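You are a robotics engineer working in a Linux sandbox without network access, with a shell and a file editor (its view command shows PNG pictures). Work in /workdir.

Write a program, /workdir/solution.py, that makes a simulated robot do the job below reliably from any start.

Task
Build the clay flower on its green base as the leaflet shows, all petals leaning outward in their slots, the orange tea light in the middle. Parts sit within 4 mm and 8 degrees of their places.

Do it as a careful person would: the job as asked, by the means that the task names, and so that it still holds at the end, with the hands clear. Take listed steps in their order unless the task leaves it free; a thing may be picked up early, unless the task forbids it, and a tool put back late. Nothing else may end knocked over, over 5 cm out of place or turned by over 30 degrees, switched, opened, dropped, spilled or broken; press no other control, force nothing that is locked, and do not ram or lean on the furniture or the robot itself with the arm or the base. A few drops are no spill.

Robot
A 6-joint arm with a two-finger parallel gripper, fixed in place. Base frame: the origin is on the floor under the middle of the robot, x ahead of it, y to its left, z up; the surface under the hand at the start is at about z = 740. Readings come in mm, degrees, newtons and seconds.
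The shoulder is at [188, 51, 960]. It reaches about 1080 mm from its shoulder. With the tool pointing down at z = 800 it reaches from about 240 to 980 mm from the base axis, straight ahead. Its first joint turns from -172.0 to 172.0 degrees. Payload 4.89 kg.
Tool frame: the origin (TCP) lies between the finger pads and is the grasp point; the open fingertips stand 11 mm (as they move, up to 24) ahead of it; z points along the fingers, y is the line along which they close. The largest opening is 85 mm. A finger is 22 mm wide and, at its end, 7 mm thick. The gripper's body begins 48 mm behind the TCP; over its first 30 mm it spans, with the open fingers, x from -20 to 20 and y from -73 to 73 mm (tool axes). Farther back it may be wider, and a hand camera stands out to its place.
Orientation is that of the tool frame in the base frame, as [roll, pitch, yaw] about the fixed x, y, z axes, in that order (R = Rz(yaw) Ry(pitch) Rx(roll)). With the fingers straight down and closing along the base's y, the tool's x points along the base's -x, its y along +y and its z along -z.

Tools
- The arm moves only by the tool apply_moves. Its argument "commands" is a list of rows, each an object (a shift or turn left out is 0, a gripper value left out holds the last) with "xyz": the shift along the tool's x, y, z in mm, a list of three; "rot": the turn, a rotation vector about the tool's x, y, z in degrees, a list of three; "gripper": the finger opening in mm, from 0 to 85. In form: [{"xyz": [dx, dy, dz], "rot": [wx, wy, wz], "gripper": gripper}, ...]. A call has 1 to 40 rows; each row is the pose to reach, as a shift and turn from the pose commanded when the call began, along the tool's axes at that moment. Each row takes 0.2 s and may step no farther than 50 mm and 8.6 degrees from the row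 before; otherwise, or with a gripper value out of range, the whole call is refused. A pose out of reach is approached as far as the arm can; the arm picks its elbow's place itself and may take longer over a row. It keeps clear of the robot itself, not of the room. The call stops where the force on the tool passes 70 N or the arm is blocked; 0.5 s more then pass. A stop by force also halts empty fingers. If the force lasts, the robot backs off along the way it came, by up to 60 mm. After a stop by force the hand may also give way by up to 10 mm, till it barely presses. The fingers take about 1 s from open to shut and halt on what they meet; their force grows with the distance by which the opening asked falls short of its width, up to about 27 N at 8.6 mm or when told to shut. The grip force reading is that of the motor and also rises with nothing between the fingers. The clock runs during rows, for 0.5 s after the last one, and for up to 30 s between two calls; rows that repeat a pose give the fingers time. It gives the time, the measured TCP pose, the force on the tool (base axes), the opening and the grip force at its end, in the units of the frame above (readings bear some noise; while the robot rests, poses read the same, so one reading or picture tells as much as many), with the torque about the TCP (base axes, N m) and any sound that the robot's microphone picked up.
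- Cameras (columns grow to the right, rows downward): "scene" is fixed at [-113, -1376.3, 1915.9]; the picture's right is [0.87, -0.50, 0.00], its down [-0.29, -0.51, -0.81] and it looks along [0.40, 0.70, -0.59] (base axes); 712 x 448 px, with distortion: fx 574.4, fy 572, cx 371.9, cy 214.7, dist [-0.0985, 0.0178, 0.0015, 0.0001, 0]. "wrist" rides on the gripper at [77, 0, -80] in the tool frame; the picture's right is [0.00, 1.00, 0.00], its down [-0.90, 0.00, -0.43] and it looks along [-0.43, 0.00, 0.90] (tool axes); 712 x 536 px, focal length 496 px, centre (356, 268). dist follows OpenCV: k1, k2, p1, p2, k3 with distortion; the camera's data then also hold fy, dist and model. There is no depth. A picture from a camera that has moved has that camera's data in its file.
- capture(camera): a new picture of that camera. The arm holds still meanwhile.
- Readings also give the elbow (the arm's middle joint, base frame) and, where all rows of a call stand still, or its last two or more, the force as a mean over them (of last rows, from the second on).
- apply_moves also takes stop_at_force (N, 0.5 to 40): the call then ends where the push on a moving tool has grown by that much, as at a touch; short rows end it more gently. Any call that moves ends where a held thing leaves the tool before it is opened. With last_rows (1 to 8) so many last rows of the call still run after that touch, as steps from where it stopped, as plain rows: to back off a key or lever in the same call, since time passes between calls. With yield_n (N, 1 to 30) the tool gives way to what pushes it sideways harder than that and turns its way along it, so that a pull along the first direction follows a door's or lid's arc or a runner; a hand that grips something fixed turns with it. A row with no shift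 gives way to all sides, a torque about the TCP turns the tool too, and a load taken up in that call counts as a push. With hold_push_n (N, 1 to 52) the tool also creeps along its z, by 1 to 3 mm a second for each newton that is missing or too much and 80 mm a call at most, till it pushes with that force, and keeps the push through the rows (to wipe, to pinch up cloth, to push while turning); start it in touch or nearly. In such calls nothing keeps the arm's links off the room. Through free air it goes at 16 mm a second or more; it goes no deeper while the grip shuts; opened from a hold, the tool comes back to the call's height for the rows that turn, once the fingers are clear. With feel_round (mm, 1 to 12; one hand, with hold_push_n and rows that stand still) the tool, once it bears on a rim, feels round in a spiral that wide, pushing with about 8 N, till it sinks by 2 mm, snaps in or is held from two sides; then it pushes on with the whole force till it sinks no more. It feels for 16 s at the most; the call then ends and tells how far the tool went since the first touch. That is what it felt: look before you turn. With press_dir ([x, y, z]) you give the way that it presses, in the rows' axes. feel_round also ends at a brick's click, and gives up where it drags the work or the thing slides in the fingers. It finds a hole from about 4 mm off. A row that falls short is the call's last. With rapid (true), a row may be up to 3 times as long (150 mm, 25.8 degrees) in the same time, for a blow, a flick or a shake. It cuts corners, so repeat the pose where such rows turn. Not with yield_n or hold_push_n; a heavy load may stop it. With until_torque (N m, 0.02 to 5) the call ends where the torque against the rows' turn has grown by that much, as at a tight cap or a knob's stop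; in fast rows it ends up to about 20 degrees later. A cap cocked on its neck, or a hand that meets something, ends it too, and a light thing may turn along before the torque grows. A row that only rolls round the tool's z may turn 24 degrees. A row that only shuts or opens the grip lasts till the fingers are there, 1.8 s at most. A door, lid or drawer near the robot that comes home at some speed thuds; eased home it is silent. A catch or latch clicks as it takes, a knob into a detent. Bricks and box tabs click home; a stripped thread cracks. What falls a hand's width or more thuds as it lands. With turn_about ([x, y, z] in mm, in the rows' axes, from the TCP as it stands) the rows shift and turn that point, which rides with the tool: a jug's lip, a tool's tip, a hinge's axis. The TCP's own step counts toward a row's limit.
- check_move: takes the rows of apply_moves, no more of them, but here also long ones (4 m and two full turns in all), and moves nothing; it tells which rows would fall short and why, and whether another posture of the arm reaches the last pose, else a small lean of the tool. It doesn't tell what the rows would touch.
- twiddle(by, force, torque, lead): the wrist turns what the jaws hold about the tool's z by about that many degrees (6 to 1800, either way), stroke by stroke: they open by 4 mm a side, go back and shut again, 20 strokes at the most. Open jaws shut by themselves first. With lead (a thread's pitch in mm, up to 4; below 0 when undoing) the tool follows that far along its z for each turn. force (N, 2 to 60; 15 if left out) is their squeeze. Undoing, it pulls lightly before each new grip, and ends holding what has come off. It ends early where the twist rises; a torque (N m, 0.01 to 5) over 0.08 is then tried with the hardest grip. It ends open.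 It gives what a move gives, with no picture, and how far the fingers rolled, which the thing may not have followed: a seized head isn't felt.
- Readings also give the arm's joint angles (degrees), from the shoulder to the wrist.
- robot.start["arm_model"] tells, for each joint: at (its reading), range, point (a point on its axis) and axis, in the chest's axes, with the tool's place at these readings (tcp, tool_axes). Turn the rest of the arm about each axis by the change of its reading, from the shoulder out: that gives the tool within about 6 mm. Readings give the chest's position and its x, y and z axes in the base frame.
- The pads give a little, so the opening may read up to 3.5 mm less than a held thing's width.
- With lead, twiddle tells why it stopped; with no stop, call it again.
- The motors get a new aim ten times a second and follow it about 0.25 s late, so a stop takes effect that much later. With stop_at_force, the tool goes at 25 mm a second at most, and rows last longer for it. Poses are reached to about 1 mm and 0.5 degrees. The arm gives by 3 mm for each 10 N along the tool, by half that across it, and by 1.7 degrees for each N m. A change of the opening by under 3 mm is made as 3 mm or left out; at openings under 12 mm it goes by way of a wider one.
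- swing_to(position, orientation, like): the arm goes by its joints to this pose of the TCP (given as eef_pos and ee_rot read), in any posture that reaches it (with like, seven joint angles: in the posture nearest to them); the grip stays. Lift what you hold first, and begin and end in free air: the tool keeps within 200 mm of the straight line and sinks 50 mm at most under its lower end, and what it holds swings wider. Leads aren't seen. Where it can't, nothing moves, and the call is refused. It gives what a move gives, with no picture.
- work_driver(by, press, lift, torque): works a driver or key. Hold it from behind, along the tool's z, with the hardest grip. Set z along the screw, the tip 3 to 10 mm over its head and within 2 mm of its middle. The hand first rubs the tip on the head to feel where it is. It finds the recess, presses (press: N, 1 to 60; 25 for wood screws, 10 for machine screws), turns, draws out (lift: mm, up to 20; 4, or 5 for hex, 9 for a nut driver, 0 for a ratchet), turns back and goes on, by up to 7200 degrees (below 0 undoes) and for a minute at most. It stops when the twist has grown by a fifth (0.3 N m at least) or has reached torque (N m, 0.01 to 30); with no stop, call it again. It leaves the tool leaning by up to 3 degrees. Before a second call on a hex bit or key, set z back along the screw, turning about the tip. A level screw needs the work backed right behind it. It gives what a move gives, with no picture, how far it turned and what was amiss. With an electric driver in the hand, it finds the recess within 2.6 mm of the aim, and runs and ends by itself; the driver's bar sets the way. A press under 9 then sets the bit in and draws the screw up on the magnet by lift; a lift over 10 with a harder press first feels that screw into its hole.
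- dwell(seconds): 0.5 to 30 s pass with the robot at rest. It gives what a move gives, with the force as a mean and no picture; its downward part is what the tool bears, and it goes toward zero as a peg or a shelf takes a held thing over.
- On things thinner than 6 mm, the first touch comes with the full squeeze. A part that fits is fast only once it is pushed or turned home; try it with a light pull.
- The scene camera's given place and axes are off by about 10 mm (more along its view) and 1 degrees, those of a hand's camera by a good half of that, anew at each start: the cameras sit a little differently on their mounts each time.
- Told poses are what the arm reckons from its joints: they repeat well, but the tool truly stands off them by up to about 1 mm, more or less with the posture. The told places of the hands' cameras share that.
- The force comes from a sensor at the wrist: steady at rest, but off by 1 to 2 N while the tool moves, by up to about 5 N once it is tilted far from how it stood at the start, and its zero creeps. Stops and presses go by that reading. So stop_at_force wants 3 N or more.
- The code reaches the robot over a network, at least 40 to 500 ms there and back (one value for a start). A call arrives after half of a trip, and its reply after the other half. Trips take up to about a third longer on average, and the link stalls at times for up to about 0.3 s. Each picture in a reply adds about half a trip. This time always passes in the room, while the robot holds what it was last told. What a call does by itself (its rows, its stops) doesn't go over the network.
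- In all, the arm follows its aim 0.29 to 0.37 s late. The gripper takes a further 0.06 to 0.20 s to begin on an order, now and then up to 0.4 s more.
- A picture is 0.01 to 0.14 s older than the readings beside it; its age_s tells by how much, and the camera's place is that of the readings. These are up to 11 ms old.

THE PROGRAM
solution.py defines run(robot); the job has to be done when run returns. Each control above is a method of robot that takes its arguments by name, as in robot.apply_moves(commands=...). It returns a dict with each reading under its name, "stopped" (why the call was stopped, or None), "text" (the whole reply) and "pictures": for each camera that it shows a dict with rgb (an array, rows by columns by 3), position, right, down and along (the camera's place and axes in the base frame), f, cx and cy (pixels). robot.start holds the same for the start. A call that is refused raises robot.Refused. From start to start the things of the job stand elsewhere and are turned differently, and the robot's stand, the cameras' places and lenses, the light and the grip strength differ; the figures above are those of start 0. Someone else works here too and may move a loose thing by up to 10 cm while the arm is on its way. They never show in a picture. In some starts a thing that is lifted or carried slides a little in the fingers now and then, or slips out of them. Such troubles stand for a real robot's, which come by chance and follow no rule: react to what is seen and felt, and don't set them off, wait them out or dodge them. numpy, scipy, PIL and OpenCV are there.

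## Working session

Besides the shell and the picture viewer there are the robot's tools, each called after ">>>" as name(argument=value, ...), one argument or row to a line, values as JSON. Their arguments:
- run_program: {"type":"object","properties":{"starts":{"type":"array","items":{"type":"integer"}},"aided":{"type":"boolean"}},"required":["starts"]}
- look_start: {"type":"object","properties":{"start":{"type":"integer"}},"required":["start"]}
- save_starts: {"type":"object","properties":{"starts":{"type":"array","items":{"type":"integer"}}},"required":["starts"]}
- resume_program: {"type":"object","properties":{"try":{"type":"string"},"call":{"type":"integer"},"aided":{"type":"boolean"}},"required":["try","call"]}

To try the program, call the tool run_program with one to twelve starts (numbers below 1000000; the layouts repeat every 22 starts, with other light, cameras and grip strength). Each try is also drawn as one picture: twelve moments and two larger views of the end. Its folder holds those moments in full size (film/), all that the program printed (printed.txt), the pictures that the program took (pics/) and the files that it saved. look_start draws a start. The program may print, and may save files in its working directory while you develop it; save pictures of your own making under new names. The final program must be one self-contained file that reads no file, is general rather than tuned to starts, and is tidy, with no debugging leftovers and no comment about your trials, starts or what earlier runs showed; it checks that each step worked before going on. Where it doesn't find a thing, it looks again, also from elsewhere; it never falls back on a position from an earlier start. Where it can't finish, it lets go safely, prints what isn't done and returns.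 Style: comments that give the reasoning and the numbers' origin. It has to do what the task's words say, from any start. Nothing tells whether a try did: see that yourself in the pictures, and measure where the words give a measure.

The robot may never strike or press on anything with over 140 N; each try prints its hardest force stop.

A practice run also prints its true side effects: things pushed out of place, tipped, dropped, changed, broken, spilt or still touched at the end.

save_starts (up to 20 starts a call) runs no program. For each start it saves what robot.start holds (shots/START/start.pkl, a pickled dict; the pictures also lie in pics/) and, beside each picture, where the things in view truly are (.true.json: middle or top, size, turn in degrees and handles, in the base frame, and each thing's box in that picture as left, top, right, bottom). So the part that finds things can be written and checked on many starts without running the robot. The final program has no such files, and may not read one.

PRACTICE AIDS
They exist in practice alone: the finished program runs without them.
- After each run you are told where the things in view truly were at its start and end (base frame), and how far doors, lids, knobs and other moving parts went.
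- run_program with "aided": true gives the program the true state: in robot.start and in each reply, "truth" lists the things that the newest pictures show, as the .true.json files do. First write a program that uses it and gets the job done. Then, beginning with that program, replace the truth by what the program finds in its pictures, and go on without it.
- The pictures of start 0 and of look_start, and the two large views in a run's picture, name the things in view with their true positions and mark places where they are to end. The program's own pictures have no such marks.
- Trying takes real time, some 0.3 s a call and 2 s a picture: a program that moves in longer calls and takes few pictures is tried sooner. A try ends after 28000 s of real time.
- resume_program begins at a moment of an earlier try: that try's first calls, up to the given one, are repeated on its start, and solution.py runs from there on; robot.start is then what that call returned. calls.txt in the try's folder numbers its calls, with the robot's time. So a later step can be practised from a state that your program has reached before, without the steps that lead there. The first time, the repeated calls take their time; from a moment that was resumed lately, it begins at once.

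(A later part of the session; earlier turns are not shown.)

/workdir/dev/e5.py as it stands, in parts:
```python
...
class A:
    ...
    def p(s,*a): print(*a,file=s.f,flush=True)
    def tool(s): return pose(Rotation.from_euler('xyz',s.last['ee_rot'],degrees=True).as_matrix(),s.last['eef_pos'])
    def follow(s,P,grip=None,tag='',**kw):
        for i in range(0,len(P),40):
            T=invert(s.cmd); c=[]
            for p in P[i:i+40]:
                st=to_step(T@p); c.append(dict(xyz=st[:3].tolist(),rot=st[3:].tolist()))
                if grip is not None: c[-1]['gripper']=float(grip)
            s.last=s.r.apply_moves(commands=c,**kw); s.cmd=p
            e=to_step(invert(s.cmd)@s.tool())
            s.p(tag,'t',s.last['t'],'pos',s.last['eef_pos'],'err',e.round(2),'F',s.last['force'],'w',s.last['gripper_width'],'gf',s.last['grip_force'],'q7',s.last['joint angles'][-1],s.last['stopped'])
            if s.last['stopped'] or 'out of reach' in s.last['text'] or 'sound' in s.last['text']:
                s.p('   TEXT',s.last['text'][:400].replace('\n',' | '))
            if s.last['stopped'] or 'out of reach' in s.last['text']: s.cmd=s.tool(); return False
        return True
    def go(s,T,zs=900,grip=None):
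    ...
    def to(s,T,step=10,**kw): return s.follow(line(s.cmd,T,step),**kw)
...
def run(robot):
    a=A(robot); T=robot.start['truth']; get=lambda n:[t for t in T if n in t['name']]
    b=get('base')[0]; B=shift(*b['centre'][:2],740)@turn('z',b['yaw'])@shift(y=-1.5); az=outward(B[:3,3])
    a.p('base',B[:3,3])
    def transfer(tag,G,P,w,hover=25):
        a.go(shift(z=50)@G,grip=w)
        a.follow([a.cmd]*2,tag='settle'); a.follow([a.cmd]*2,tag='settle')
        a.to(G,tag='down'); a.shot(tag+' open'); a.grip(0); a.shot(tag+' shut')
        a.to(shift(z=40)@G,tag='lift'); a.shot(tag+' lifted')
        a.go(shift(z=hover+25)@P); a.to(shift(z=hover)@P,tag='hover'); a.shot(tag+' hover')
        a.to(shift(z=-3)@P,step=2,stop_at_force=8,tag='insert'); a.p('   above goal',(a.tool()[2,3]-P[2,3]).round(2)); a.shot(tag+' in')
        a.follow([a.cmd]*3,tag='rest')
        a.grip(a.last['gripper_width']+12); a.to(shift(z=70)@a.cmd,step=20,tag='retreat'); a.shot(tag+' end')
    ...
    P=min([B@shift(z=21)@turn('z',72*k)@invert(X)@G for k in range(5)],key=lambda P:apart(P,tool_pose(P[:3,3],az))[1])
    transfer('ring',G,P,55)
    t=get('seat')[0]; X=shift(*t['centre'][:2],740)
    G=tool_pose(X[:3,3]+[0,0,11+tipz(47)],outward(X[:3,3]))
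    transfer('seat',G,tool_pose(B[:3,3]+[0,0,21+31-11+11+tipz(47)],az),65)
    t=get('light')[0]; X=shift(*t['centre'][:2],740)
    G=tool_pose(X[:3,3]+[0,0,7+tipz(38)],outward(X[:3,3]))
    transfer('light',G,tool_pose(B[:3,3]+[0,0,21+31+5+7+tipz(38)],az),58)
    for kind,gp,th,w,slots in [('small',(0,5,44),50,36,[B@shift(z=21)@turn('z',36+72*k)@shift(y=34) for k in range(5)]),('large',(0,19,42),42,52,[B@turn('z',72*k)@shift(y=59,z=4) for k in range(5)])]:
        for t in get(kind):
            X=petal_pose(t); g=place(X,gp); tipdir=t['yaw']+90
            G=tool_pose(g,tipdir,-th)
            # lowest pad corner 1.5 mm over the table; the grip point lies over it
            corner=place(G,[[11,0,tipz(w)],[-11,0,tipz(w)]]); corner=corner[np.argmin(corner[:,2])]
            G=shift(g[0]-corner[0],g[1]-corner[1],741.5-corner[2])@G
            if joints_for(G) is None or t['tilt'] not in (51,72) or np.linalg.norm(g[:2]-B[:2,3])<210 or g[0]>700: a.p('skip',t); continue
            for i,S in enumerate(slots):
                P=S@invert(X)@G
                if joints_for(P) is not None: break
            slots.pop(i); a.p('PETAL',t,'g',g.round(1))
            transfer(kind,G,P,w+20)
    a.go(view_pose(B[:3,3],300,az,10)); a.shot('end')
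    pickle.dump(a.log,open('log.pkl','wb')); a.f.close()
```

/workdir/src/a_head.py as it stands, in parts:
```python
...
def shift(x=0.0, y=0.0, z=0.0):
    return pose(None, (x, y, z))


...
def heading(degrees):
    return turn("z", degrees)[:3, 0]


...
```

```bash
cd /workdir && cut -c1-260 runs/008_start0/dbg.txt
```

```text
base [679.27207214 -94.2051211  740.        ]
unreachable
settle t 1.1 pos [332.8, -320.2, 1074.4] err [ 0.   0.   0.  -0.  -0.  -0.1] F [-0.2, -0.2, -0.2] w 85.3 gf 0.0 q7 -68.1 None
settle t 2.3 pos [332.8, -320.2, 1074.4] err [ 0.   0.   0.  -0.  -0.  -0.1] F [-0.3, -0.2, -0.1] w 85.3 gf 0.0 q7 -68.1 None
down t 11.0 pos [322.6, -24.3, 812.6] err [ 0.57  0.64 -0.01 -0.21  0.2  -0.17] F [0.0, 0.6, 0.1] w 85.3 gf 0.0 q7 -38.4 None
down t 12.2 pos [322.6, -12.6, 802.0] err [  0.53 -24.6  -22.13  -0.2    0.2    0.12] F [-0.2, 0.1, 0.3] w 85.3 gf 0.0 q7 -35.9 None
   TEXT t: 12.2 | eef_pos: [322.6, -12.6, 802.0] | ee_rot: [179.8, -0.2, -177.5] | force: [-0.2, 0.1, 0.3] | ft_torque: [-0.01, -0.06, 0.0] | gripper_width: 85.3 | grip_force: 0.0 | joint angles: [-33.5, -10.8, 0.0, 159.0, 147.9, 89.9, -35.9] | elbow: [-3.1, 5
SHOT ring open [('clay petal ring', [322.0, 12.0, 755.0], 112.0, 0)]
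grip t 14.6 pos [322.7, -12.6, 801.8] err [-0.1  -0.01  0.2  -0.   -0.1  -0.  ] F [-0.1, 0.1, 0.3] w 0.0 gf 18.1 q7 -36.0 None
grip t 16.0 pos [322.7, -12.6, 801.8] err [-0.1  -0.01  0.2  -0.   -0.1  -0.  ] F [-0.3, 0.2, 0.7] w 0.0 gf 18.1 q7 -36.0 None
SHOT ring shut [('clay petal ring', [322.0, 12.0, 755.0], 112.0, 0)]
lift t 17.7 pos [321.9, 11.9, 819.9] err [ 0.1  -0.1  -0.03  0.1  -0.3   0.12] F [0.8, 0.1, -0.6] w 0.0 gf 17.9 q7 -30.7 None
SHOT ring lifted []
unreachable
hover t 26.3 pos [678.7, -94.1, 827.4] err [ 0.54  0.23 -1.53 -0.1  -0.1   0.22] F [-0.2, 0.4, 0.4] w 0.0 gf 18.1 q7 -33.5 None
SHOT ring hover []
insert t 30.1 pos [679.0, -94.2, 799.4] err [ 0.26  0.06 -1.53 -0.1  -0.2   0.22] F [0.0, 0.1, 0.3] w 0.0 gf 18.2 q7 -33.5 None
   above goal -1.47
SHOT ring in [('clay flower base', [678.0, -95.0, 756.0], 122.0, 0)]
rest t 31.7 pos [679.0, -94.2, 799.4] err [ 0.26  0.06 -1.53 -0.1  -0.2   0.22] F [-0.2, 0.0, 0.3] w 0.0 gf 18.2 q7 -33.5 None
grip t 32.8 pos [679.0, -94.2, 799.4] err [ 0.26  0.06 -1.53 -0.1  -0.2   0.22] F [-0.2, -0.1, 0.3] w 11.9 gf 0.0 q7 -33.5 None
grip t 34.2 pos [679.0, -94.2, 799.4] err [ 0.26  0.06 -1.53 -0.1  -0.2   0.22] F [-0.2, 0.0, 0.3] w 11.9 gf 0.0 q7 -33.5 None
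retreat t 35.8 pos [678.7, -94.2, 869.7] err [ 0.56  0.13 -1.83 -0.1  -0.2   0.22] F [0.3, 0.3, -0.8] w 11.9 gf 0.1 q7 -33.5 None
SHOT ring end []
go t 39.5 pos [506.0, -411.0, 823.8] err [ 0.    0.   -1.49 -0.1  -0.1   0.14] F [-0.2, 0.8, 0.2] w 65.2 gf 0.1 q7 -12.7 None
settle t 40.7 pos [506.0, -411.0, 823.9] err [ 0.    0.   -1.59 -0.1  -0.1   0.14] F [-0.4, 0.9, 0.3] w 65.2 gf 0.0 q7 -12.7 None
settle t 41.9 pos [506.0, -411.0, 823.9] err [ 0.    0.   -1.59 -0.1  -0.1   0.14] F [-0.4, 0.9, 0.2] w 65.2 gf 0.0 q7 -12.7 None
down t 43.6 pos [506.0, -411.3, 774.0] err [-0.2  -0.22 -1.69 -0.1  -0.1   0.14] F [-0.6, 0.5, 0.2] w 65.2 gf 0.1 q7 -12.7 None
SHOT seat open [('clay candle seat', [506.0, -411.0, 751.0], 147.0, 0)]
grip t 45.8 pos [506.0, -411.2, 774.2] err [-0.14 -0.15 -1.89 -0.1  -0.1   0.14] F [-0.5, 0.1, 0.3] w 46.8 gf 26.6 q7 -12.7 None
grip t 47.2 pos [506.0, -411.2, 774.2] err [-0.14 -0.15 -1.89 -0.1  -0.1   0.14] F [-0.6, 0.1, 0.4] w 46.8 gf 27.1 q7 -12.7 None
SHOT seat shut [('clay candle seat', [506.0, -411.0, 751.0], 147.0, 0)]
lift t 48.9 pos [505.9, -410.7, 814.1] err [ 0.28  0.15 -1.79 -0.1  -0.1   0.14] F [0.1, 0.8, -0.6] w 46.8 gf 26.1 q7 -12.7 None
SHOT seat lifted [('clay candle seat', [506.0, -411.0, 791.0], 147.0, 0)]
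go t 52.7 pos [678.4, -93.7, 864.7] err [ 0.94  0.37 -1.39  0.   -0.4   0.05] F [-0.2, 0.6, 0.5] w 46.8 gf 25.9 q7 -12.4 None
hover t 54.1 pos [678.6, -94.1, 839.6] err [ 0.68  0.   -1.29  0.   -0.4   0.05] F [0.6, 0.1, -0.1] w 46.8 gf 26.0 q7 -12.4 None
SHOT seat hover [('clay candle seat', [679.0, -94.0, 817.0], -179.0, 0)]
insert t 57.9 pos [678.9, -94.0, 811.3] err [ 0.4   0.15 -0.99  0.   -0.3   0.05] F [0.0, 0.3, -0.3] w 46.8 gf 25.5 q7 -12.4 None
   above goal -2.01
SHOT seat in [('clay candle seat', [680.0, -94.0, 788.0], -179.0, 0)]
rest t 59.4 pos [678.9, -94.1, 811.5] err [ 0.38  0.05 -1.19  0.   -0.4   0.05] F [-0.1, 0.2, -0.4] w 46.8 gf 26.2 q7 -12.4 None
grip t 60.6 pos [678.9, -94.0, 811.5] err [ 0.4   0.15 -1.19  0.   -0.4   0.05] F [-0.1, 0.2, -0.2] w 58.7 gf 0.0 q7 -12.4 None
grip t 61.9 pos [678.9, -94.0, 811.5] err [ 0.4   0.15 -1.19  0.   -0.4   0.05] F [-0.3, 0.1, -0.1] w 58.7 gf 0.1 q7 -12.4 None
retreat t 63.5 pos [678.8, -93.9, 882.1] err [ 0.51  0.23 -1.79  0.   -0.4   0.05] F [0.1, 0.4, 0.0] w 58.7 gf 0.0 q7 -12.4 None
SHOT seat end [('clay candle seat', [679.0, -96.0, 784.0], -179.0, 0)]
go t 66.4 pos [485.4, -71.2, 820.5] err [ 0.56 -0.3  -0.96  0.1  -0.2   0.24] F [0.4, -0.1, -0.2] w 58.7 gf 0.1 q7 -17.9 None
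settle t 67.6 pos [485.4, -71.2, 820.5] err [ 0.56 -0.3  -0.96  0.1  -0.2   0.24] F [0.4, 0.2, -0.2] w 58.7 gf 0.0 q7 -17.9 None
settle t 68.8 pos [485.5, -71.2, 820.5] err [ 0.46 -0.28 -0.96  0.1  -0.2   0.24] F [0.3, 0.3, -0.4] w 58.7 gf 0.0 q7 -17.9 None
down t 70.5 pos [486.0, -71.6, 770.4] err [-0.1  -0.59 -0.86  0.1  -0.2   0.24] F [-0.7, 1.3, 0.2] w 58.7 gf 0.1 q7 -17.9 None
SHOT light open [('orange tea light', [486.0, -71.0, 747.0], -178.0, 0)]
grip t 72.7 pos [485.9, -71.6, 770.5] err [ 0.   -0.61 -0.96  0.1  -0.2   0.24] F [-0.9, 1.0, 0.1] w 37.4 gf 26.7 q7 -17.9 None
grip t 74.1 pos [485.9, -71.6, 770.5] err [ 0.   -0.61 -0.96  0.1  -0.2   0.24] F [-0.9, 1.1, 0.5] w 37.4 gf 26.8 q7 -17.9 None
SHOT light shut [('orange tea light', [486.0, -72.0, 747.0], -179.0, 0)]
lift t 75.9 pos [485.4, -71.3, 810.6] err [ 0.54 -0.39 -1.06  0.1  -0.2   0.24] F [-0.3, -0.2, -0.4] w 37.4 gf 26.9 q7 -17.9 None
SHOT light lifted [('orange tea light', [485.0, -71.0, 788.0], -179.0, 0)]
go t 79.0 pos [678.5, -93.9, 878.4] err [ 0.81  0.19 -1.86  0.3  -0.1   0.05] F [-0.4, 0.4, 0.1] w 37.4 gf 26.6 q7 -12.2 None
hover t 80.4 pos [678.8, -94.2, 852.8] err [ 0.47 -0.07 -1.26  0.3  -0.1   0.05] F [-0.6, 0.7, 0.7] w 37.4 gf 26.5 q7 -12.2 None
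SHOT light hover [('orange tea light', [679.0, -94.0, 830.0], -178.0, 0)]
insert t 84.2 pos [679.0, -93.9, 824.5] err [ 0.31  0.26 -0.96  0.3  -0.1   0.05] F [0.1, 0.6, 0.6] w 37.4 gf 26.7 q7 -12.2 None
   above goal -2.04
SHOT light in [('clay candle seat', [679.0, -96.0, 784.0], -179.0, 0), ('orange tea light', [679.0, -94.0, 802.0], -178.0, 0)]
rest t 85.8 pos [679.0, -93.9, 824.6] err [ 0.31  0.26 -1.06  0.3  -0.1   0.05] F [0.2, 0.5, 0.7] w 37.4 gf 26.3 q7 -12.2 None
grip t 87.1 pos [679.0, -93.9, 824.6] err [ 0.31  0.26 -1.06  0.3  -0.1   0.05] F [0.0, 0.3, 0.8] w 49.7 gf 0.1 q7 -12.2 None
grip t 88.5 pos [679.0, -93.9, 824.6] err [ 0.31  0.26 -1.06  0.3  -0.1   0.05] F [0.0, 0.4, 0.8] w 49.7 gf 0.2 q7 -12.2 None
retreat t 90.0 pos [678.4, -93.7, 894.9] err [ 0.94  0.37 -1.36  0.3  -0.1   0.05] F [-0.3, 0.5, 0.3] w 49.7 gf 0.0 q7 -12.2 None
SHOT light end [('orange tea light', [679.0, -96.0, 796.0], -177.0, 0)]
skip {'name': 'small clay petal', 'centre': [860.0, -334.0, 744.0], 'size': [36.0, 26.0, 61.0], 'yaw': -116.0, 'tilt': 72, 'foot_top_z': [722.0, 766.0]}
skip {'name': 'small clay petal', 'centre': [778.0, -299.0, 744.0], 'size': [36.0, 26.0, 61.0], 'yaw': -151.0, 'tilt': 72, 'foot_top_z': [722.0, 766.0]}
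skip {'name': 'small clay petal', 'centre': [560.0, -259.0, 744.0], 'size': [36.0, 26.0, 61.0], 'yaw': -68.0, 'tilt': 72, 'foot_top_z': [722.0, 766.0]}
skip {'name': 'small clay petal', 'centre': [658.0, -600.0, 744.0], 'size': [36.0, 26.0, 61.0], 'yaw': -163.0, 'tilt': 72, 'foot_top_z': [722.0, 766.0]}
skip {'name': 'small clay petal', 'centre': [402.0, -276.0, 744.0], 'size': [36.0, 26.0, 61.0], 'yaw': 64.0, 'tilt': 72, 'foot_top_z': [722.0, 766.0]}
PETAL {'name': 'large clay petal', 'centre': [521.0, 373.0, 743.0], 'size': [52.0, 47.0, 53.0], 'yaw': -50.0, 'tilt': 51, 'foot_top_z': [708.0, 778.0]} g [530.  380.5 753.1]
go t 94.4 pos [533.9, 384.1, 813.8] err [-0.01  0.21  0.34  0.17  0.    0.15] F [-0.8, -1.0, -0.8] w 72.7 gf 0.0 q7 -7.8 None
settle t 95.6 pos [533.9, 384.1, 813.9] err [0.06 0.21 0.27 0.17 0.   0.15] F [-0.8, -0.7, -1.0] w 72.7 gf 0.0 q7 -7.8 None
settle t 96.7 pos [533.9, 384.1, 813.9] err [0.06 0.21 0.27 0.17 0.   0.15] F [-0.9, -1.0, -0.9] w 72.7 gf 0.0 q7 -7.8 None
down t 98.7 pos [534.2, 384.2, 763.7] err [-0.29  0.09  0.22  0.17  0.1   0.15] F [-0.4, -0.3, -0.9] w 72.7 gf 0.1 q7 -7.8 None
SHOT large open [('large clay petal', [521.0, 373.0, 743.0], -50.0, 51)]
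grip t 101.1 pos [534.3, 384.4, 763.9] err [-0.31  0.18 -0.07  0.17  0.    0.15] F [-0.5, -0.6, 1.8] w 51.8 gf 26.5 q7 -7.8 None
grip t 102.4 pos [534.4, 384.4, 763.9] err [-0.37  0.12 -0.12  0.17  0.    0.15] F [-0.7, -0.3, 1.9] w 51.8 gf 26.5 q7 -7.8 None
SHOT large shut [('large clay petal', [521.0, 373.0, 743.0], -50.0, 51)]
lift t 104.2 pos [534.0, 384.3, 803.5] err [-0.36  0.3   0.43  0.17  0.    0.15] F [-0.7, -0.4, -2.0] w 51.8 gf 26.5 q7 -7.9 None
SHOT large lifted [('large clay petal', [521.0, 373.0, 782.0], -50.0, 51)]
go t 111.4 pos [616.9, -132.9, 848.6] err [-0.64 -0.24 -1.37 -0.07  0.1   0.2 ] F [-0.1, 0.5, 0.1] w 51.8 gf 26.1 q7 124.7 None
hover t 112.7 pos [617.0, -133.1, 823.6] err [-0.66 -0.01 -1.36 -0.07  0.1   0.2 ] F [-0.6, 1.4, -0.2] w 51.8 gf 26.2 q7 124.7 None
SHOT large hover [('large clay petal', [612.0, -136.0, 797.0], 122.0, 1)]
insert t 116.8 pos [617.3, -132.6, 799.8] err [-0.8  -0.28 -5.59 -0.07  0.1   0.2 ] F [-0.1, 0.1, 0.9] w 51.8 gf 26.3 q7 124.7 stopped in row 15: the force on the tool changed by as much as was asked; the commanded pose now lies on the row's line, as far along
   TEXT t: 116.8 | eef_pos: [617.3, -132.6, 799.8] | ee_rot: [179.9, 8.9, 31.8] | force: [-0.1, 0.1, 0.9] | ft_torque: [0.05, -0.02, 0.01] | gripper_width: 51.8 | grip_force: 26.3 | joint angles: [-23.7, 29.8, 0.0, 106.0, 130.8, 97.3, 124.7] | elbow: [256.0, -
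   above goal 2.65
SHOT large in [('large clay petal', [612.0, -136.0, 773.0], 122.0, 1)]
rest t 118.4 pos [617.3, -132.6, 799.8] err [0. 0. 0. 0. 0. 0.] F [-0.1, -0.3, 0.8] w 51.8 gf 27.0 q7 124.7 None
grip t 119.6 pos [617.3, -132.6, 799.8] err [0. 0. 0. 0. 0. 0.] F [-0.2, -0.3, 0.4] w 64.4 gf 0.1 q7 124.7 None
grip t 121.0 pos [617.3, -132.6, 799.8] err [0. 0. 0. 0. 0. 0.] F [0.0, -0.4, 0.4] w 64.4 gf 0.1 q7 124.7 None
retreat t 122.5 pos [617.7, -132.9, 869.8] err [ 0.18  0.47 -0.03 -0.    0.1   0.  ] F [-0.5, 0.2, -1.0] w 64.4 gf 0.0 q7 124.7 None
SHOT large end [('orange tea light', [679.0, -96.0, 796.0], -177.0, 0), ('large clay petal', [611.0, -137.0, 772.0], 122.0, 6)]
skip {'name': 'large clay petal', 'centre': [627.0, 70.0, 754.0], 'size': [52.0, 47.0, 53.0], 'yaw': -15.0, 'tilt': 36, 'foot_top_z': [718.0, 790.0]}
skip {'name': 'large clay petal', 'centre': [804.0, 331.0, 743.0], 'size': [52.0, 47.0, 53.0], 'yaw': 99.0, 'tilt': 51, 'foot_top_z': [708.0, 778.0]}
skip {'name': 'large clay petal', 'centre': [477.0, 87.0, 743.0], 'size': [52.0, 47.0, 53.0], 'yaw': 141.0, 'tilt': 51, 'foot_top_z': [708.0, 778.0]}
skip {'name': 'large clay petal', 'centre': [768.0, 67.0, 743.0], 'size': [52.0, 47.0, 53.0], 'yaw': -175.0, 'tilt': 51, 'foot_top_z': [708.0, 778.0]}
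go t 127.7 pos [692.4, -95.9, 945.5] err [ 0.48  0.3   0.48  0.39 -0.19  0.05] F [-1.1, 0.4, -0.2] w 64.4 gf 0.0 q7 -11.2 None
SHOT end []
```

View /workdir/runs/008_start0/film.png

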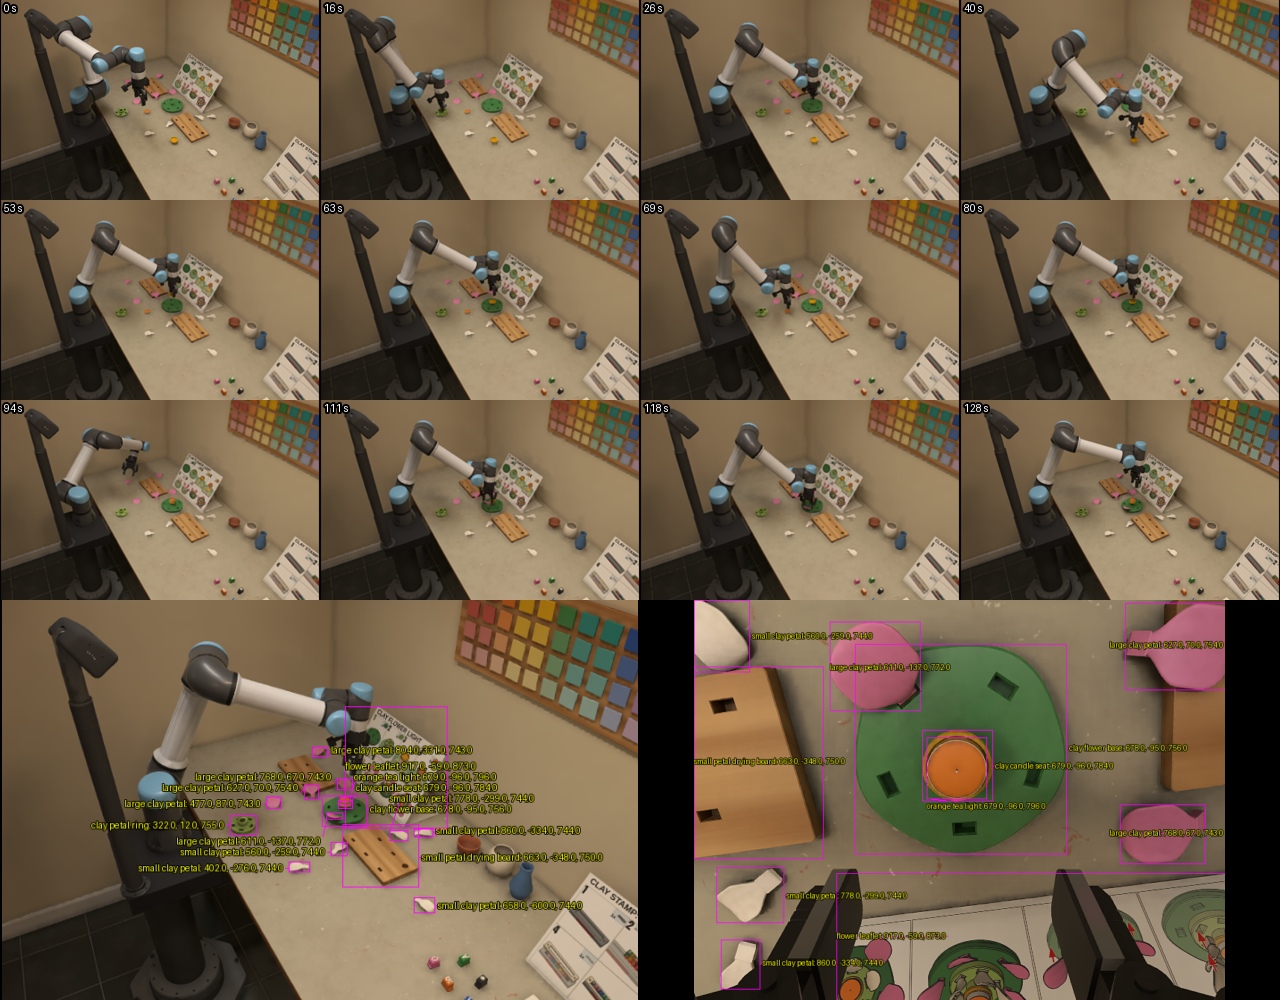

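```bash
cd /workdir && python -c "
import pickle,numpy as np,cv2
L=pickle.load(open('runs/008_start0/log.pkl','rb'))
ims=[l['pic']['rgb'][:,:,::-1] for l in L if l['tag'] in ('seat hover','seat end','large open','large shut','large hover','large in')]
cv2.imwrite('tmp/a.png',np.vstack([np.hstack(ims[:3]),np.hstack(ims[3:])]))
"; grep -n -i "stopped" runs/008_start0/calls.txt | cut -c1-900; tail -5 runs/008_start0/calls.txt | cut -c1-400
```

```text
77 121.0 s apply_moves
78 122.5 s apply_moves
79 122.7 s capture
80 127.7 s apply_moves
81 127.8 s capture
```

View /workdir/tmp/a.png

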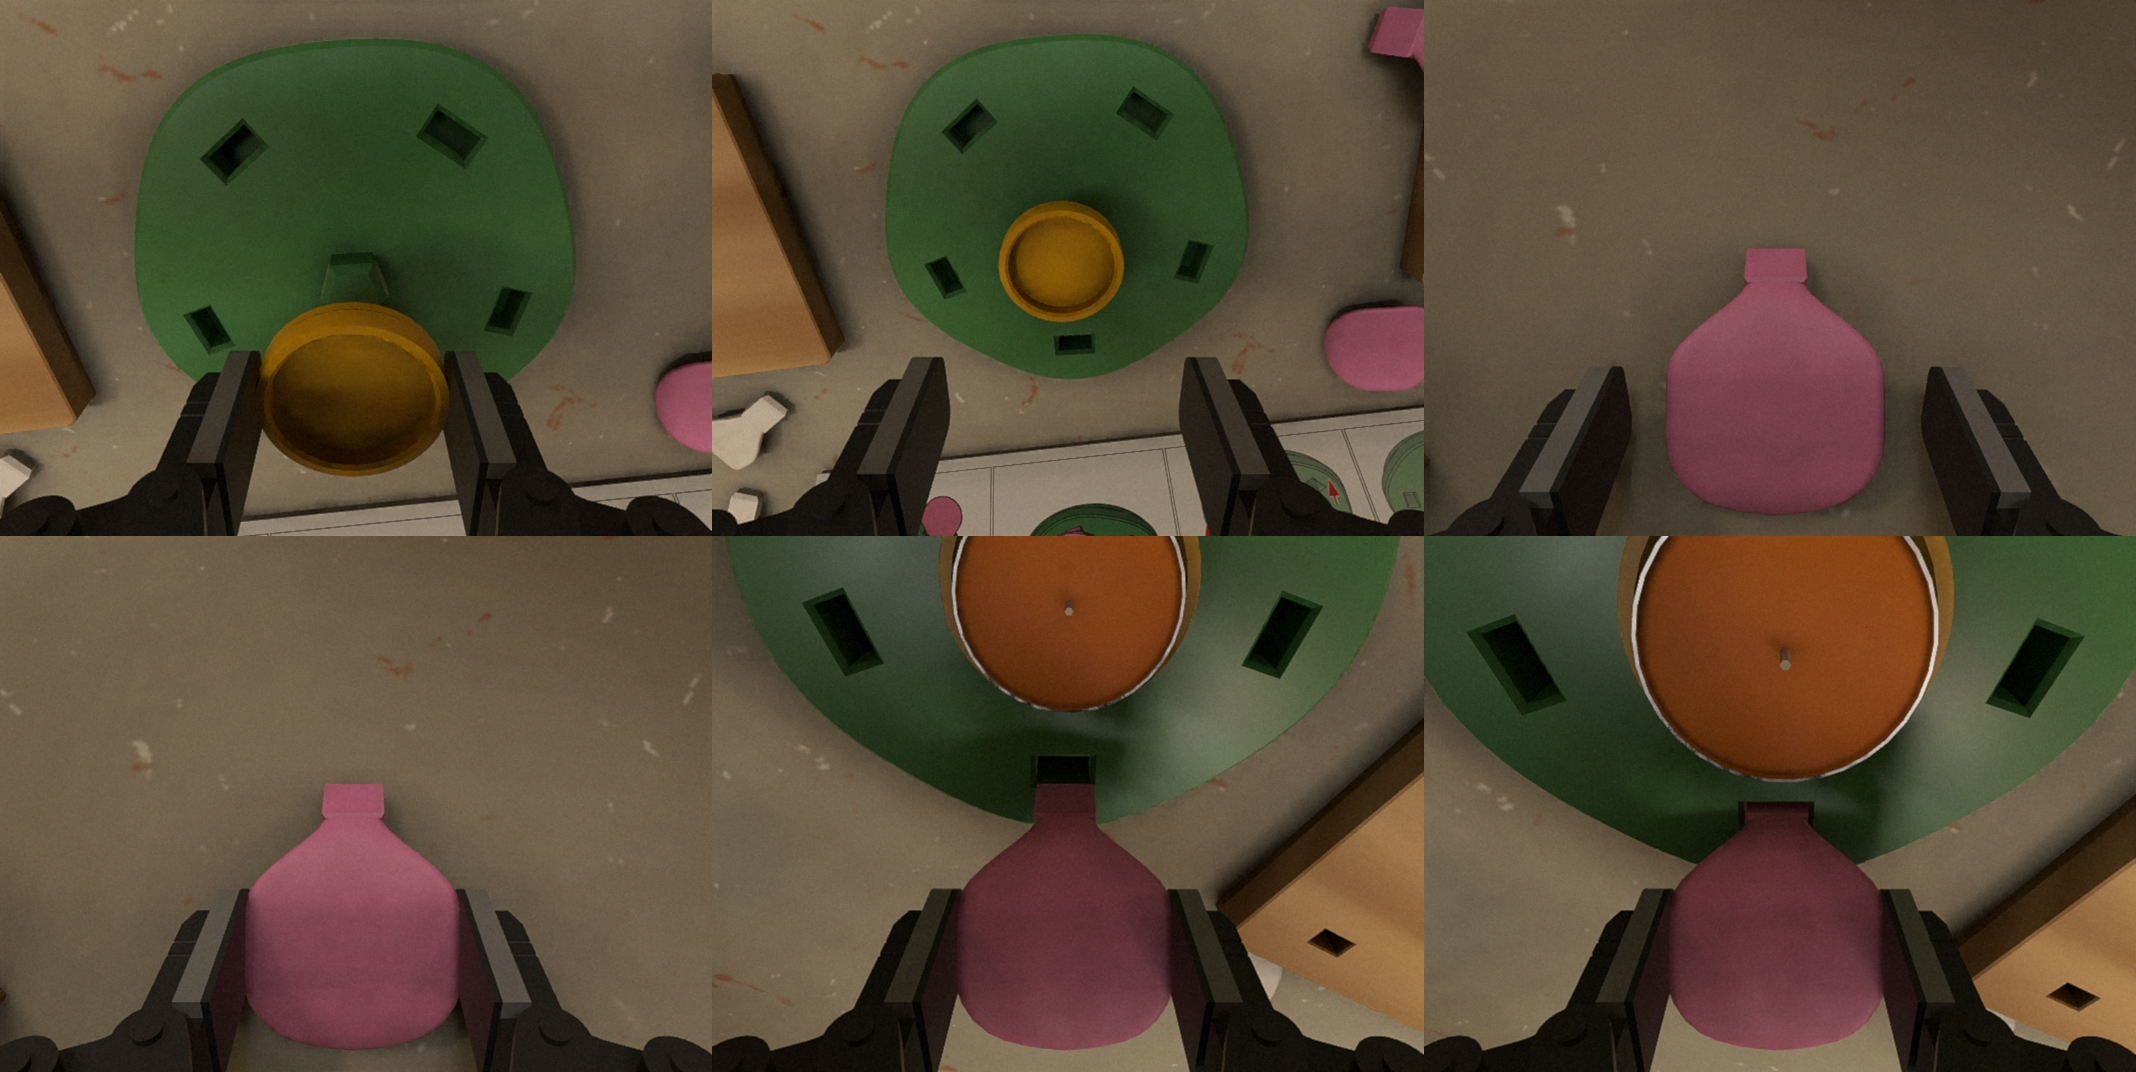

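```bash
cd /workdir && python - <<'EOF'
s=open('dev/e5.py').read()
s=s.replace("s.last['text'][:400].replace('\\n',' | ')","s.last['text'][-420:].replace('\\n',' | ')")
s=s.replace("or np.linalg.norm(g[:2]-B[:2,3])<210 or g[0]>700","or np.linalg.norm(g[:2]-B[:2,3])<130 or (g-B[:3,3])@heading(az)>-60")
s=s.replace("a.p('skip',t)","a.p('skip')")
s=s.replace("        a.follow([a.cmd]*2,tag='settle'); a.follow([a.cmd]*2,tag='settle')\n","        G=shift(*(a.cmd[:3,3]-a.tool()[:3,3]))@G; off=a.cmd[:3,3]-a.tool()[:3,3]\n")
s=s.replace("a.go(shift(z=hover+25)@P); a.to","a.go(shift(z=hover+25)@P); P0=P; P=shift(*(a.cmd[:3,3]-a.tool()[:3,3]))@P; a.to")
s=s.replace("a.to(shift(z=-3)@P,step=2,stop_at_force=8,tag='insert'); a.p('   above goal',(a.tool()[2,3]-P[2,3]).round(2))","a.to(shift(z=-6)@P,step=2,stop_at_force=8,tag='insert'); a.p('   above goal',(a.tool()[:3,3]-P0[:3,3]).round(2))")
s=s.replace("shift(y=-1.5)","shift(y=-2)").replace("shift(y=59,z=4)","shift(y=59,z=7)")
open('dev/e5.py','w').write(s)
EOF
cat src/a_head.py src/b_arm.py dev/e5.py > solution.py
```

```text
(no output)
```

>>> run_program(
  starts=[2,5],
  aided=true,
)

```text
start 2: the program ran to its end; ended at 147 s after 92 calls; force stops 0; side effects: none; picture: runs/009_start2/film.png
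truly, at the start (base frame, mm): clay flower base middle [495.0, 551.0, 756.0], turned 133.0 degrees; clay petal ring middle [453.0, 382.0, 755.0], turned 43.0 degrees; clay candle seat middle [956.0, 393.0, 751.0], turned 102.0 degrees; orange tea light middle [532.0, 311.0, 747.0], turned -120.0 degrees; large clay petal middle [383.0, 886.0, 754.0], turned 118.0 degrees; large clay petal middle [226.0, 435.0, 743.0], turned 180.0 degrees; large clay petal middle [215.0, 647.0, 743.0], turned -17.0 degrees; large clay petal middle [435.0, 832.0, 753.0], turned 92.0 degrees; large clay petal middle [321.0, 623.0, 743.0], turned 85.0 degrees; small clay petal middle [771.0, 215.0, 744.0], turned -55.0 degrees; small clay petal middle [516.0, 219.0, 744.0], turned 44.0 degrees; small clay petal middle [677.0, 567.0, 744.0], turned 43.0 degrees; small clay petal middle [552.0, 710.0, 744.0], turned 49.0 degrees; small clay petal middle [878.0, 546.0, 744.0], turned -89.0 degrees
truly, at the end (base frame, mm): clay flower base middle [495.0, 551.0, 756.0], turned 133.0 degrees; clay petal ring middle [497.0, 552.0, 776.0], turned 61.0 degrees; orange tea light middle [496.0, 552.0, 799.0], turned -101.0 degrees; large clay petal middle [383.0, 886.0, 754.0], turned 118.0 degrees; large clay petal middle [226.0, 435.0, 743.0], turned 180.0 degrees; large clay petal middle [531.0, 480.0, 772.0], turned -155.0 degrees; large clay petal middle [435.0, 832.0, 753.0], turned 92.0 degrees; large clay petal middle [321.0, 623.0, 743.0], turned 85.0 degrees; small clay petal middle [771.0, 215.0, 744.0], turned -55.0 degrees; small clay petal middle [488.0, 508.0, 791.0], turned 169.0 degrees; small clay petal middle [677.0, 567.0, 744.0], turned 43.0 degrees; small clay petal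 middle [552.0, 710.0, 744.0], turned 49.0 degrees; flower leaflet middle [688.0, 815.0, 873.0], turned -44.0 degrees; small petal drying board middle [750.0, 401.0, 750.0], turned -45.0 degrees; large petal drying board middle [351.0, 825.0, 750.0], turned -53.0 degrees

start 5: the program ran to its end; ended at 192 s after 110 calls; force stops 0; side effects: none; picture: runs/009_start5/film.png
truly, at the start (base frame, mm): clay flower base middle [355.0, 626.0, 756.0], turned -46.0 degrees; clay petal ring middle [134.0, 591.0, 755.0], turned 88.0 degrees; clay candle seat middle [518.0, 604.0, 751.0], turned -26.0 degrees; orange tea light middle [470.0, 762.0, 747.0], turned 48.0 degrees; large clay petal middle [119.0, 973.0, 753.0], turned -88.0 degrees; large clay petal middle [21.0, 891.0, 743.0], turned 25.0 degrees; large clay petal middle [270.0, 521.0, 743.0], turned -80.0 degrees; large clay petal middle [292.0, 912.0, 753.0], turned 171.0 degrees; large clay petal middle [407.0, 822.0, 743.0], turned 38.0 degrees; small clay petal middle [494.0, 309.0, 744.0], turned 81.0 degrees; small clay petal middle [386.0, 345.0, 744.0], turned -113.0 degrees; small clay petal middle [564.0, 690.0, 744.0], turned -39.0 degrees; small clay petal middle [727.0, 510.0, 744.0], turned 141.0 degrees; small clay petal middle [431.0, 472.0, 744.0], turned -76.0 degrees
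truly, at the end (base frame, mm): clay flower base middle [355.0, 626.0, 756.0], turned -46.0 degrees; clay petal ring middle [354.0, 625.0, 776.0], turned 96.0 degrees; clay candle seat middle [354.0, 625.0, 793.0], turned -19.0 degrees; orange tea light middle [353.0, 625.0, 805.0], turned 50.0 degrees; large clay petal middle [119.0, 973.0, 753.0], turned -88.0 degrees; large clay petal middle [21.0, 891.0, 743.0], turned 25.0 degrees; large clay petal middle [270.0, 521.0, 743.0], turned -80.0 degrees; large clay petal middle [292.0, 912.0, 753.0], turned 171.0 degrees; large clay petal middle [407.0, 822.0, 743.0], turned 38.0 degrees; small clay petal middle [363.0, 669.0, 791.0], turned -12.0 degrees; small clay petal middle [315.0, 648.0, 791.0], turned 60.0 degrees; small clay petal middle [564.0, 690.0, 744.0], turned -39.0 degrees; small clay petal middle [727.0, 510.0, 744.0], turned 141.0 degrees; small clay petal middle [321.0, 594.0, 791.0], turned 132.0 degrees; flower leaflet middle [648.0, 798.0, 873.0], turned -44.0 degrees; large petal drying board middle [214.0, 886.0, 750.0], turned -45.0 degrees
```

```bash
cd /workdir && grep -v -E "^(go|skip|retreat|lift|rest)" runs/009_start5/dbg.txt | sed 's/clay //g' | cut -c1-200 | awk 'NR<200' | grep -v "^grip.*gf 0" | head -110; grep TEXT runs/009_start5/dbg.txt | head -1
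```

```text
base [353.5613204  624.61068326 740.        ]
down t 5.8 pos [133.6, 591.0, 779.9] err [-0.1   0.01  0.14 -0.2  -0.1  -0.04] F [0.1, 0.4, -0.1] w 55.2 gf 0.1 q7 -13.1 None
SHOT ring open [('petal ring', [134.0, 591.0, 755.0], 88.0, 0)]
grip t 8.0 pos [133.6, 590.9, 780.3] err [ 0.    0.   -0.26 -0.1  -0.1  -0.04] F [-0.2, 0.0, 0.4] w 35.6 gf 23.8 q7 -13.0 None
grip t 9.6 pos [133.6, 590.9, 780.3] err [ 0.    0.   -0.26 -0.1  -0.1  -0.04] F [0.3, 0.7, -0.2] w 35.6 gf 23.5 q7 -13.0 None
SHOT ring shut [('petal ring', [134.0, 591.0, 756.0], 88.0, 0)]
SHOT ring lifted [('petal ring', [134.0, 591.0, 795.0], 88.0, 0)]
hover t 17.1 pos [353.5, 624.8, 825.6] err [-0.29  0.21  0.44  0.1  -0.   -0.04] F [-0.2, 0.3, -1.1] w 35.6 gf 23.7 q7 -39.2 None
SHOT ring hover [('petal ring', [353.0, 625.0, 801.0], 98.0, 0)]
insert t 21.6 pos [353.8, 625.1, 801.2] err [-0.57 -0.11 -6.16 -0.   -0.1  -0.04] F [-0.1, 0.0, 0.9] w 35.6 gf 23.7 q7 -39.3 stopped in row 16: the force on the tool changed by as much as was asked; t
   TEXT : 35.6 | grip_force: 23.7 | joint angles: [53.6, 39.6, 0.0, 89.0, 128.6, 89.9, -39.3] | elbow: [215.0, 222.2, 1287.0] | joints allow a turn about the tool's z of: [210.0, -130.0] | chest posit
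   above goal [0.24 0.49 0.33]
SHOT ring in [('flower base', [355.0, 626.0, 756.0], -46.0, 0), ('petal ring', [354.0, 625.0, 777.0], 98.0, 0)]
SHOT ring end [('petal ring', [354.0, 625.0, 776.0], 98.0, 0)]
down t 33.7 pos [518.6, 603.9, 776.1] err [ 0.73 -1.18 -3.68  0.6   0.    0.13] F [-0.2, -0.5, 7.1] w 66.8 gf 2.2 q7 -9.9 None
SHOT seat open [('candle seat', [518.0, 604.0, 751.0], -26.0, 0)]
grip t 36.5 pos [519.1, 605.0, 780.7] err [-0.44 -0.92 -8.28  0.9  -0.2   0.23] F [-1.7, -0.6, 16.1] w 46.8 gf 23.2 q7 -9.7 None
grip t 38.1 pos [519.1, 605.0, 780.7] err [-0.44 -0.92 -8.28  0.9  -0.2   0.23] F [-1.8, -0.7, 16.3] w 46.8 gf 23.5 q7 -9.7 None
SHOT seat shut [('candle seat', [518.0, 604.0, 751.0], -27.0, 1)]
SHOT seat lifted [('candle seat', [517.0, 603.0, 783.0], -27.0, 2)]
hover t 45.1 pos [353.6, 624.2, 838.5] err [ 0.89 -0.28 -0.18  0.2   0.1   0.23] F [0.1, 0.4, 0.4] w 46.8 gf 23.1 q7 -10.9 None
SHOT seat hover [('candle seat', [353.0, 623.0, 809.0], -15.0, 2)]
insert t 48.8 pos [354.2, 624.7, 823.2] err [  0.18  -0.61 -15.88   0.3    0.     0.23] F [0.4, 0.8, 1.2] w 46.8 gf 23.4 q7 -10.9 stopped in row 12: the force on the tool changed by as much as was ask
   TEXT : 46.8 | grip_force: 23.4 | joint angles: [53.7, 37.8, 0.0, 88.2, 126.1, 90.3, -10.9] | elbow: [209.1, 214.1, 1296.0] | joints allow a turn about the tool's z of: [180.0, -160.0] | chest posit
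   above goal [0.64 0.09 9.89]
SHOT seat in [('petal ring', [354.0, 624.0, 776.0], 98.0, 0), ('candle seat', [353.0, 624.0, 794.0], -15.0, 2)]
SHOT seat end [('candle seat', [354.0, 624.0, 793.0], -16.0, 0)]
down t 61.1 pos [469.9, 761.9, 769.7] err [ 0.84  1.14  0.59 -0.3   0.   -0.18] F [0.2, 0.7, 0.4] w 59.6 gf 0.1 q7 -9.2 None
SHOT light open [('orange tea light', [470.0, 762.0, 747.0], 48.0, 0)]
grip t 63.9 pos [469.8, 762.0, 769.8] err [ 0.8   1.27  0.49 -0.3   0.   -0.18] F [-0.3, 0.3, 0.9] w 38.0 gf 23.4 q7 -9.2 None
grip t 65.4 pos [469.8, 762.0, 769.8] err [ 0.8   1.27  0.49 -0.3   0.   -0.18] F [0.2, 0.5, 0.7] w 38.0 gf 23.5 q7 -9.2 None
SHOT light shut [('orange tea light', [469.0, 762.0, 747.0], 49.0, 0)]
SHOT light lifted [('orange tea light', [469.0, 762.0, 787.0], 49.0, 0)]
hover t 72.5 pos [353.8, 625.2, 852.0] err [ 0.34  0.2  -0.01 -0.1   0.3  -0.17] F [0.3, -0.1, 0.1] w 38.0 gf 23.1 q7 -11.4 None
SHOT light hover [('orange tea light', [353.0, 625.0, 830.0], 52.0, 0)]
insert t 77.1 pos [353.9, 625.4, 828.0] err [ 0.11  0.19 -7.01 -0.1   0.2  -0.17] F [0.4, 0.2, 1.1] w 38.0 gf 23.9 q7 -11.4 stopped in row 16: the force on the tool changed by as much as was asked; th
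   TEXT : 38.0 | grip_force: 23.9 | joint angles: [53.6, 37.5, 0.0, 87.8, 125.1, 89.9, -11.4] | elbow: [208.1, 213.1, 1297.0] | joints allow a turn about the tool's z of: [180.0, -160.0] | chest posit
   above goal [0.34 0.79 1.46]
SHOT light in [('petal ring', [354.0, 624.0, 776.0], 98.0, 0), ('candle seat', [354.0, 624.0, 793.0], -17.0, 0), ('orange tea light', [353.0, 625.0, 806.0], 52.0, 0)]
SHOT light end [('candle seat', [354.0, 624.0, 793.0], -16.0, 0), ('orange tea light', [353.0, 625.0, 805.0], 52.0, 0)]
PETAL {'name': 'small petal', 'centre': [494.0, 309.0, 744.0], 'size': [36.0, 26.0, 61.0], 'yaw': 81.0, 'tilt': 72, 'foot_top_z': [722.0, 766.0]} g [482.5 310.8 752. ]
down t 91.5 pos [472.1, 312.2, 764.5] err [-1.32  0.42  0.8   0.17 -0.1   0.19] F [0.6, 1.1, 1.1] w 55.5 gf 0.0 q7 -146.1 None
SHOT small open [('small petal', [494.0, 309.0, 744.0], 81.0, 72)]
grip t 93.8 pos [472.1, 312.2, 764.6] err [-1.24  0.42  0.73  0.17 -0.1   0.19] F [0.7, 1.1, 1.5] w 36.0 gf 23.3 q7 -146.1 None
grip t 95.3 pos [472.1, 312.2, 764.6] err [-1.24  0.42  0.73  0.17 -0.1   0.19] F [1.0, 1.3, 1.2] w 36.0 gf 23.9 q7 -146.1 None
SHOT small shut [('small petal', [494.0, 309.0, 744.0], 81.0, 72)]
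SHOT small lifted [('small petal', [494.0, 309.0, 784.0], 81.0, 72)]
hover t 105.2 pos [359.2, 654.2, 844.5] err [ 0.43 -0.47 -0.28 -0.13 -0.    0.19] F [-0.8, 0.2, 0.2] w 36.0 gf 23.7 q7 -26.9 None
SHOT small hover [('orange tea light', [353.0, 625.0, 805.0], 52.0, 0), ('small petal', [361.0, 667.0, 817.0], -10.0, 0)]
insert t 109.9 pos [358.5, 654.5, 818.6] err [-1.64  0.27 -4.94 -0.13  0.1   0.19] F [0.0, 0.1, 0.5] w 36.0 gf 23.8 q7 -26.9 stopped in row 16: the force on the tool changed by as much as was asked; t
   TEXT : 36.0 | grip_force: 23.8 | joint angles: [51.2, 37.3, 0.0, 99.9, 156.6, 79.5, -26.9] | elbow: [215.9, 205.0, 1298.0] | joints allow a turn about the tool's z of: [200.0, -140.0] | chest posit
   above goal [-0.31  0.11 -0.15]
SHOT small in [('petal ring', [353.0, 625.0, 776.0], 98.0, 0), ('candle seat', [354.0, 624.0, 793.0], -16.0, 0), ('orange tea light', [353.0, 625.0, 805.0], 52.0, 0), ('small petal', [361.0, 668.0, 79
SHOT small end [('candle seat', [354.0, 624.0, 793.0], -16.0, 0), ('orange tea light', [353.0, 625.0, 805.0], 52.0, 0), ('small petal', [361.0, 669.0, 791.0], -10.0, 5)]
PETAL {'name': 'small petal', 'centre': [386.0, 345.0, 744.0], 'size': [36.0, 26.0, 61.0], 'yaw': -113.0, 'tilt': 72, 'foot_top_z': [722.0, 766.0]} g [396.7 340.5 752. ]
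down t 124.0 pos [406.3, 336.7, 764.2] err [-1.62  0.27  0.44 -0.12  0.   -0.06] F [-0.9, -1.4, 0.7] w 55.5 gf 0.1 q7 25.5 None
SHOT small open [('small petal', [386.0, 345.0, 744.0], -113.0, 72)]
grip t 126.8 pos [406.3, 336.7, 764.3] err [-1.54  0.27  0.37 -0.12  0.   -0.06] F [-1.0, -1.8, 0.5] w 36.0 gf 23.8 q7 25.5 None
grip t 128.3 pos [406.3, 336.7, 764.3] err [-1.54  0.27  0.37 -0.12  0.   -0.06] F [-0.9, -1.5, 0.8] w 36.0 gf 23.6 q7 25.5 None
SHOT small shut [('small petal', [385.0, 346.0, 744.0], -113.0, 72)]
SHOT small lifted [('small petal', [385.0, 346.0, 784.0], -113.0, 72)]
hover t 139.2 pos [326.7, 638.5, 843.6] err [ 0.27  0.38  0.21  0.15 -0.   -0.37] F [-0.2, -0.3, 0.4] w 36.0 gf 23.4 q7 -104.7 None
SHOT small hover [('orange tea light', [353.0, 625.0, 805.0], 52.0, 0), ('small petal', [315.0, 645.0, 816.0], 63.0, 0)]
insert t 143.8 pos [326.7, 638.5, 819.0] err [-2.13  0.38 -5.72  0.15  0.1  -0.37] F [0.2, -0.4, 0.5] w 36.0 gf 23.1 q7 -104.7 stopped in row 16: the force on the tool changed by as much as was asked;
   TEXT : 36.0 | grip_force: 23.1 | joint angles: [48.6, 38.7, 0.0, 88.9, 122.4, 68.7, -104.7] | elbow: [230.0, 204.0, 1292.1] | joints allow a turn about the tool's z of: [280.0, -70.0] | chest posit
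   above goal [-0.16 -0.31  0.25]
SHOT small in [('petal ring', [354.0, 625.0, 776.0], 98.0, 0), ('candle seat', [354.0, 624.0, 793.0], -16.0, 0), ('orange tea light', [353.0, 625.0, 805.0], 52.0, 0), ('small petal', [361.0, 669.0, 79
SHOT small end [('candle seat', [354.0, 625.0, 793.0], -18.0, 0), ('orange tea light', [354.0, 625.0, 805.0], 51.0, 0), ('small petal', [362.0, 670.0, 791.0], -11.0, 5), ('small petal', [315.0, 647.0,
PETAL {'name': 'small petal', 'centre': [431.0, 472.0, 744.0], 'size': [36.0, 26.0, 61.0], 'yaw': -76.0, 'tilt': 72, 'foot_top_z': [722.0, 766.0]} g [442.3 474.8 752. ]
down t 158.9 pos [452.0, 477.1, 764.7] err [-0.4  -0.05  0.8  -0.22  0.4  -0.06] F [-0.4, -0.6, 1.8] w 55.5 gf 0.1 q7 11.9 None
SHOT small open [('small petal', [431.0, 472.0, 744.0], -76.0, 72)]
grip t 160.9 pos [452.0, 477.0, 764.9] err [-0.23 -0.14  0.69 -0.22  0.4  -0.06] F [-0.2, -0.8, 2.4] w 36.0 gf 24.0 q7 11.9 None
grip t 162.4 pos [452.0, 477.0, 764.9] err [-0.23 -0.14  0.69 -0.22  0.4  -0.06] F [-0.3, -0.7, 2.1] w 36.0 gf 23.8 q7 11.9 None
SHOT small shut [('small petal', [431.0, 472.0, 744.0], -76.0, 72)]
SHOT small lifted [('small petal', [431.0, 472.0, 783.0], -76.0, 72)]
hover t 174.1 pos [332.0, 604.1, 844.1] err [ 0.94 -0.23 -0.06 -0.1   0.   -0.  ] F [0.9, 0.7, 0.9] w 36.0 gf 23.4 q7 -171.7 None
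SHOT small hover [('orange tea light', [354.0, 625.0, 805.0], 51.0, 0), ('small petal', [322.0, 594.0, 817.0], 133.0, 0)]
insert t 178.8 pos [332.1, 604.3, 818.1] err [-0.74 -0.31 -4.77 -0.1   0.   -0.  ] F [0.7, 0.3, 1.8] w 36.0 gf 24.1 q7 -171.7 stopped in row 16: the force on the tool changed by as much as was asked; 
   TEXT dth: 36.0 | grip_force: 24.1 | joint angles: [52.9, 44.3, 0.0, 73.8, 96.3, 86.8, -171.7] | elbow: [234.0, 240.9, 1264.0] | joints allow a turn about the tool's z of: [340.0, 0.0] | chest posit
   above goal [ 0.29  0.69 -0.65]
SHOT small in [('petal ring', [354.0, 625.0, 776.0], 97.0, 0), ('candle seat', [354.0, 624.0, 793.0], -18.0, 0), ('orange tea light', [353.0, 625.0, 805.0], 51.0, 0), ('small petal', [314.0, 646.0, 79
SHOT small end [('candle seat', [354.0, 625.0, 793.0], -19.0, 0), ('orange tea light', [353.0, 625.0, 805.0], 50.0, 0), ('small petal', [315.0, 648.0, 791.0], 60.0, 5), ('small petal', [321.0, 594.0, 
SHOT end []
   TEXT : 35.6 | grip_force: 23.7 | joint angles: [53.6, 39.6, 0.0, 89.0, 128.6, 89.9, -39.3] | elbow: [215.0, 222.2, 1287.0] | joints allow a turn about the tool's z of: [210.0, -130.0] | chest position: [-0.1, -0.0, 960.1] | chest axes: [[1.0, 0.0, 0.0], [0.0, 1.0, 0.0], [0.0, 0.0, 1.0]] | stopped in row 16: the force on the tool changed by as much as was asked; the commanded pose now lies on the row's line, as far along as the tool got
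```

```bash
cd /workdir && python -c "
import pickle,numpy as np,cv2
L=pickle.load(open('runs/009_start5/log.pkl','rb'))
ims=[l['pic']['rgb'][:,:,::-1] for l in L if l['tag'] in ('ring hover','seat hover','light hover','small shut','small hover')][:5]+[L[-1]['pic']['rgb'][:,:,::-1]]
cv2.imwrite('tmp/a.png',np.vstack([np.hstack(ims[:3]),np.hstack(ims[3:])]))
"
```

```text
(no output)
```

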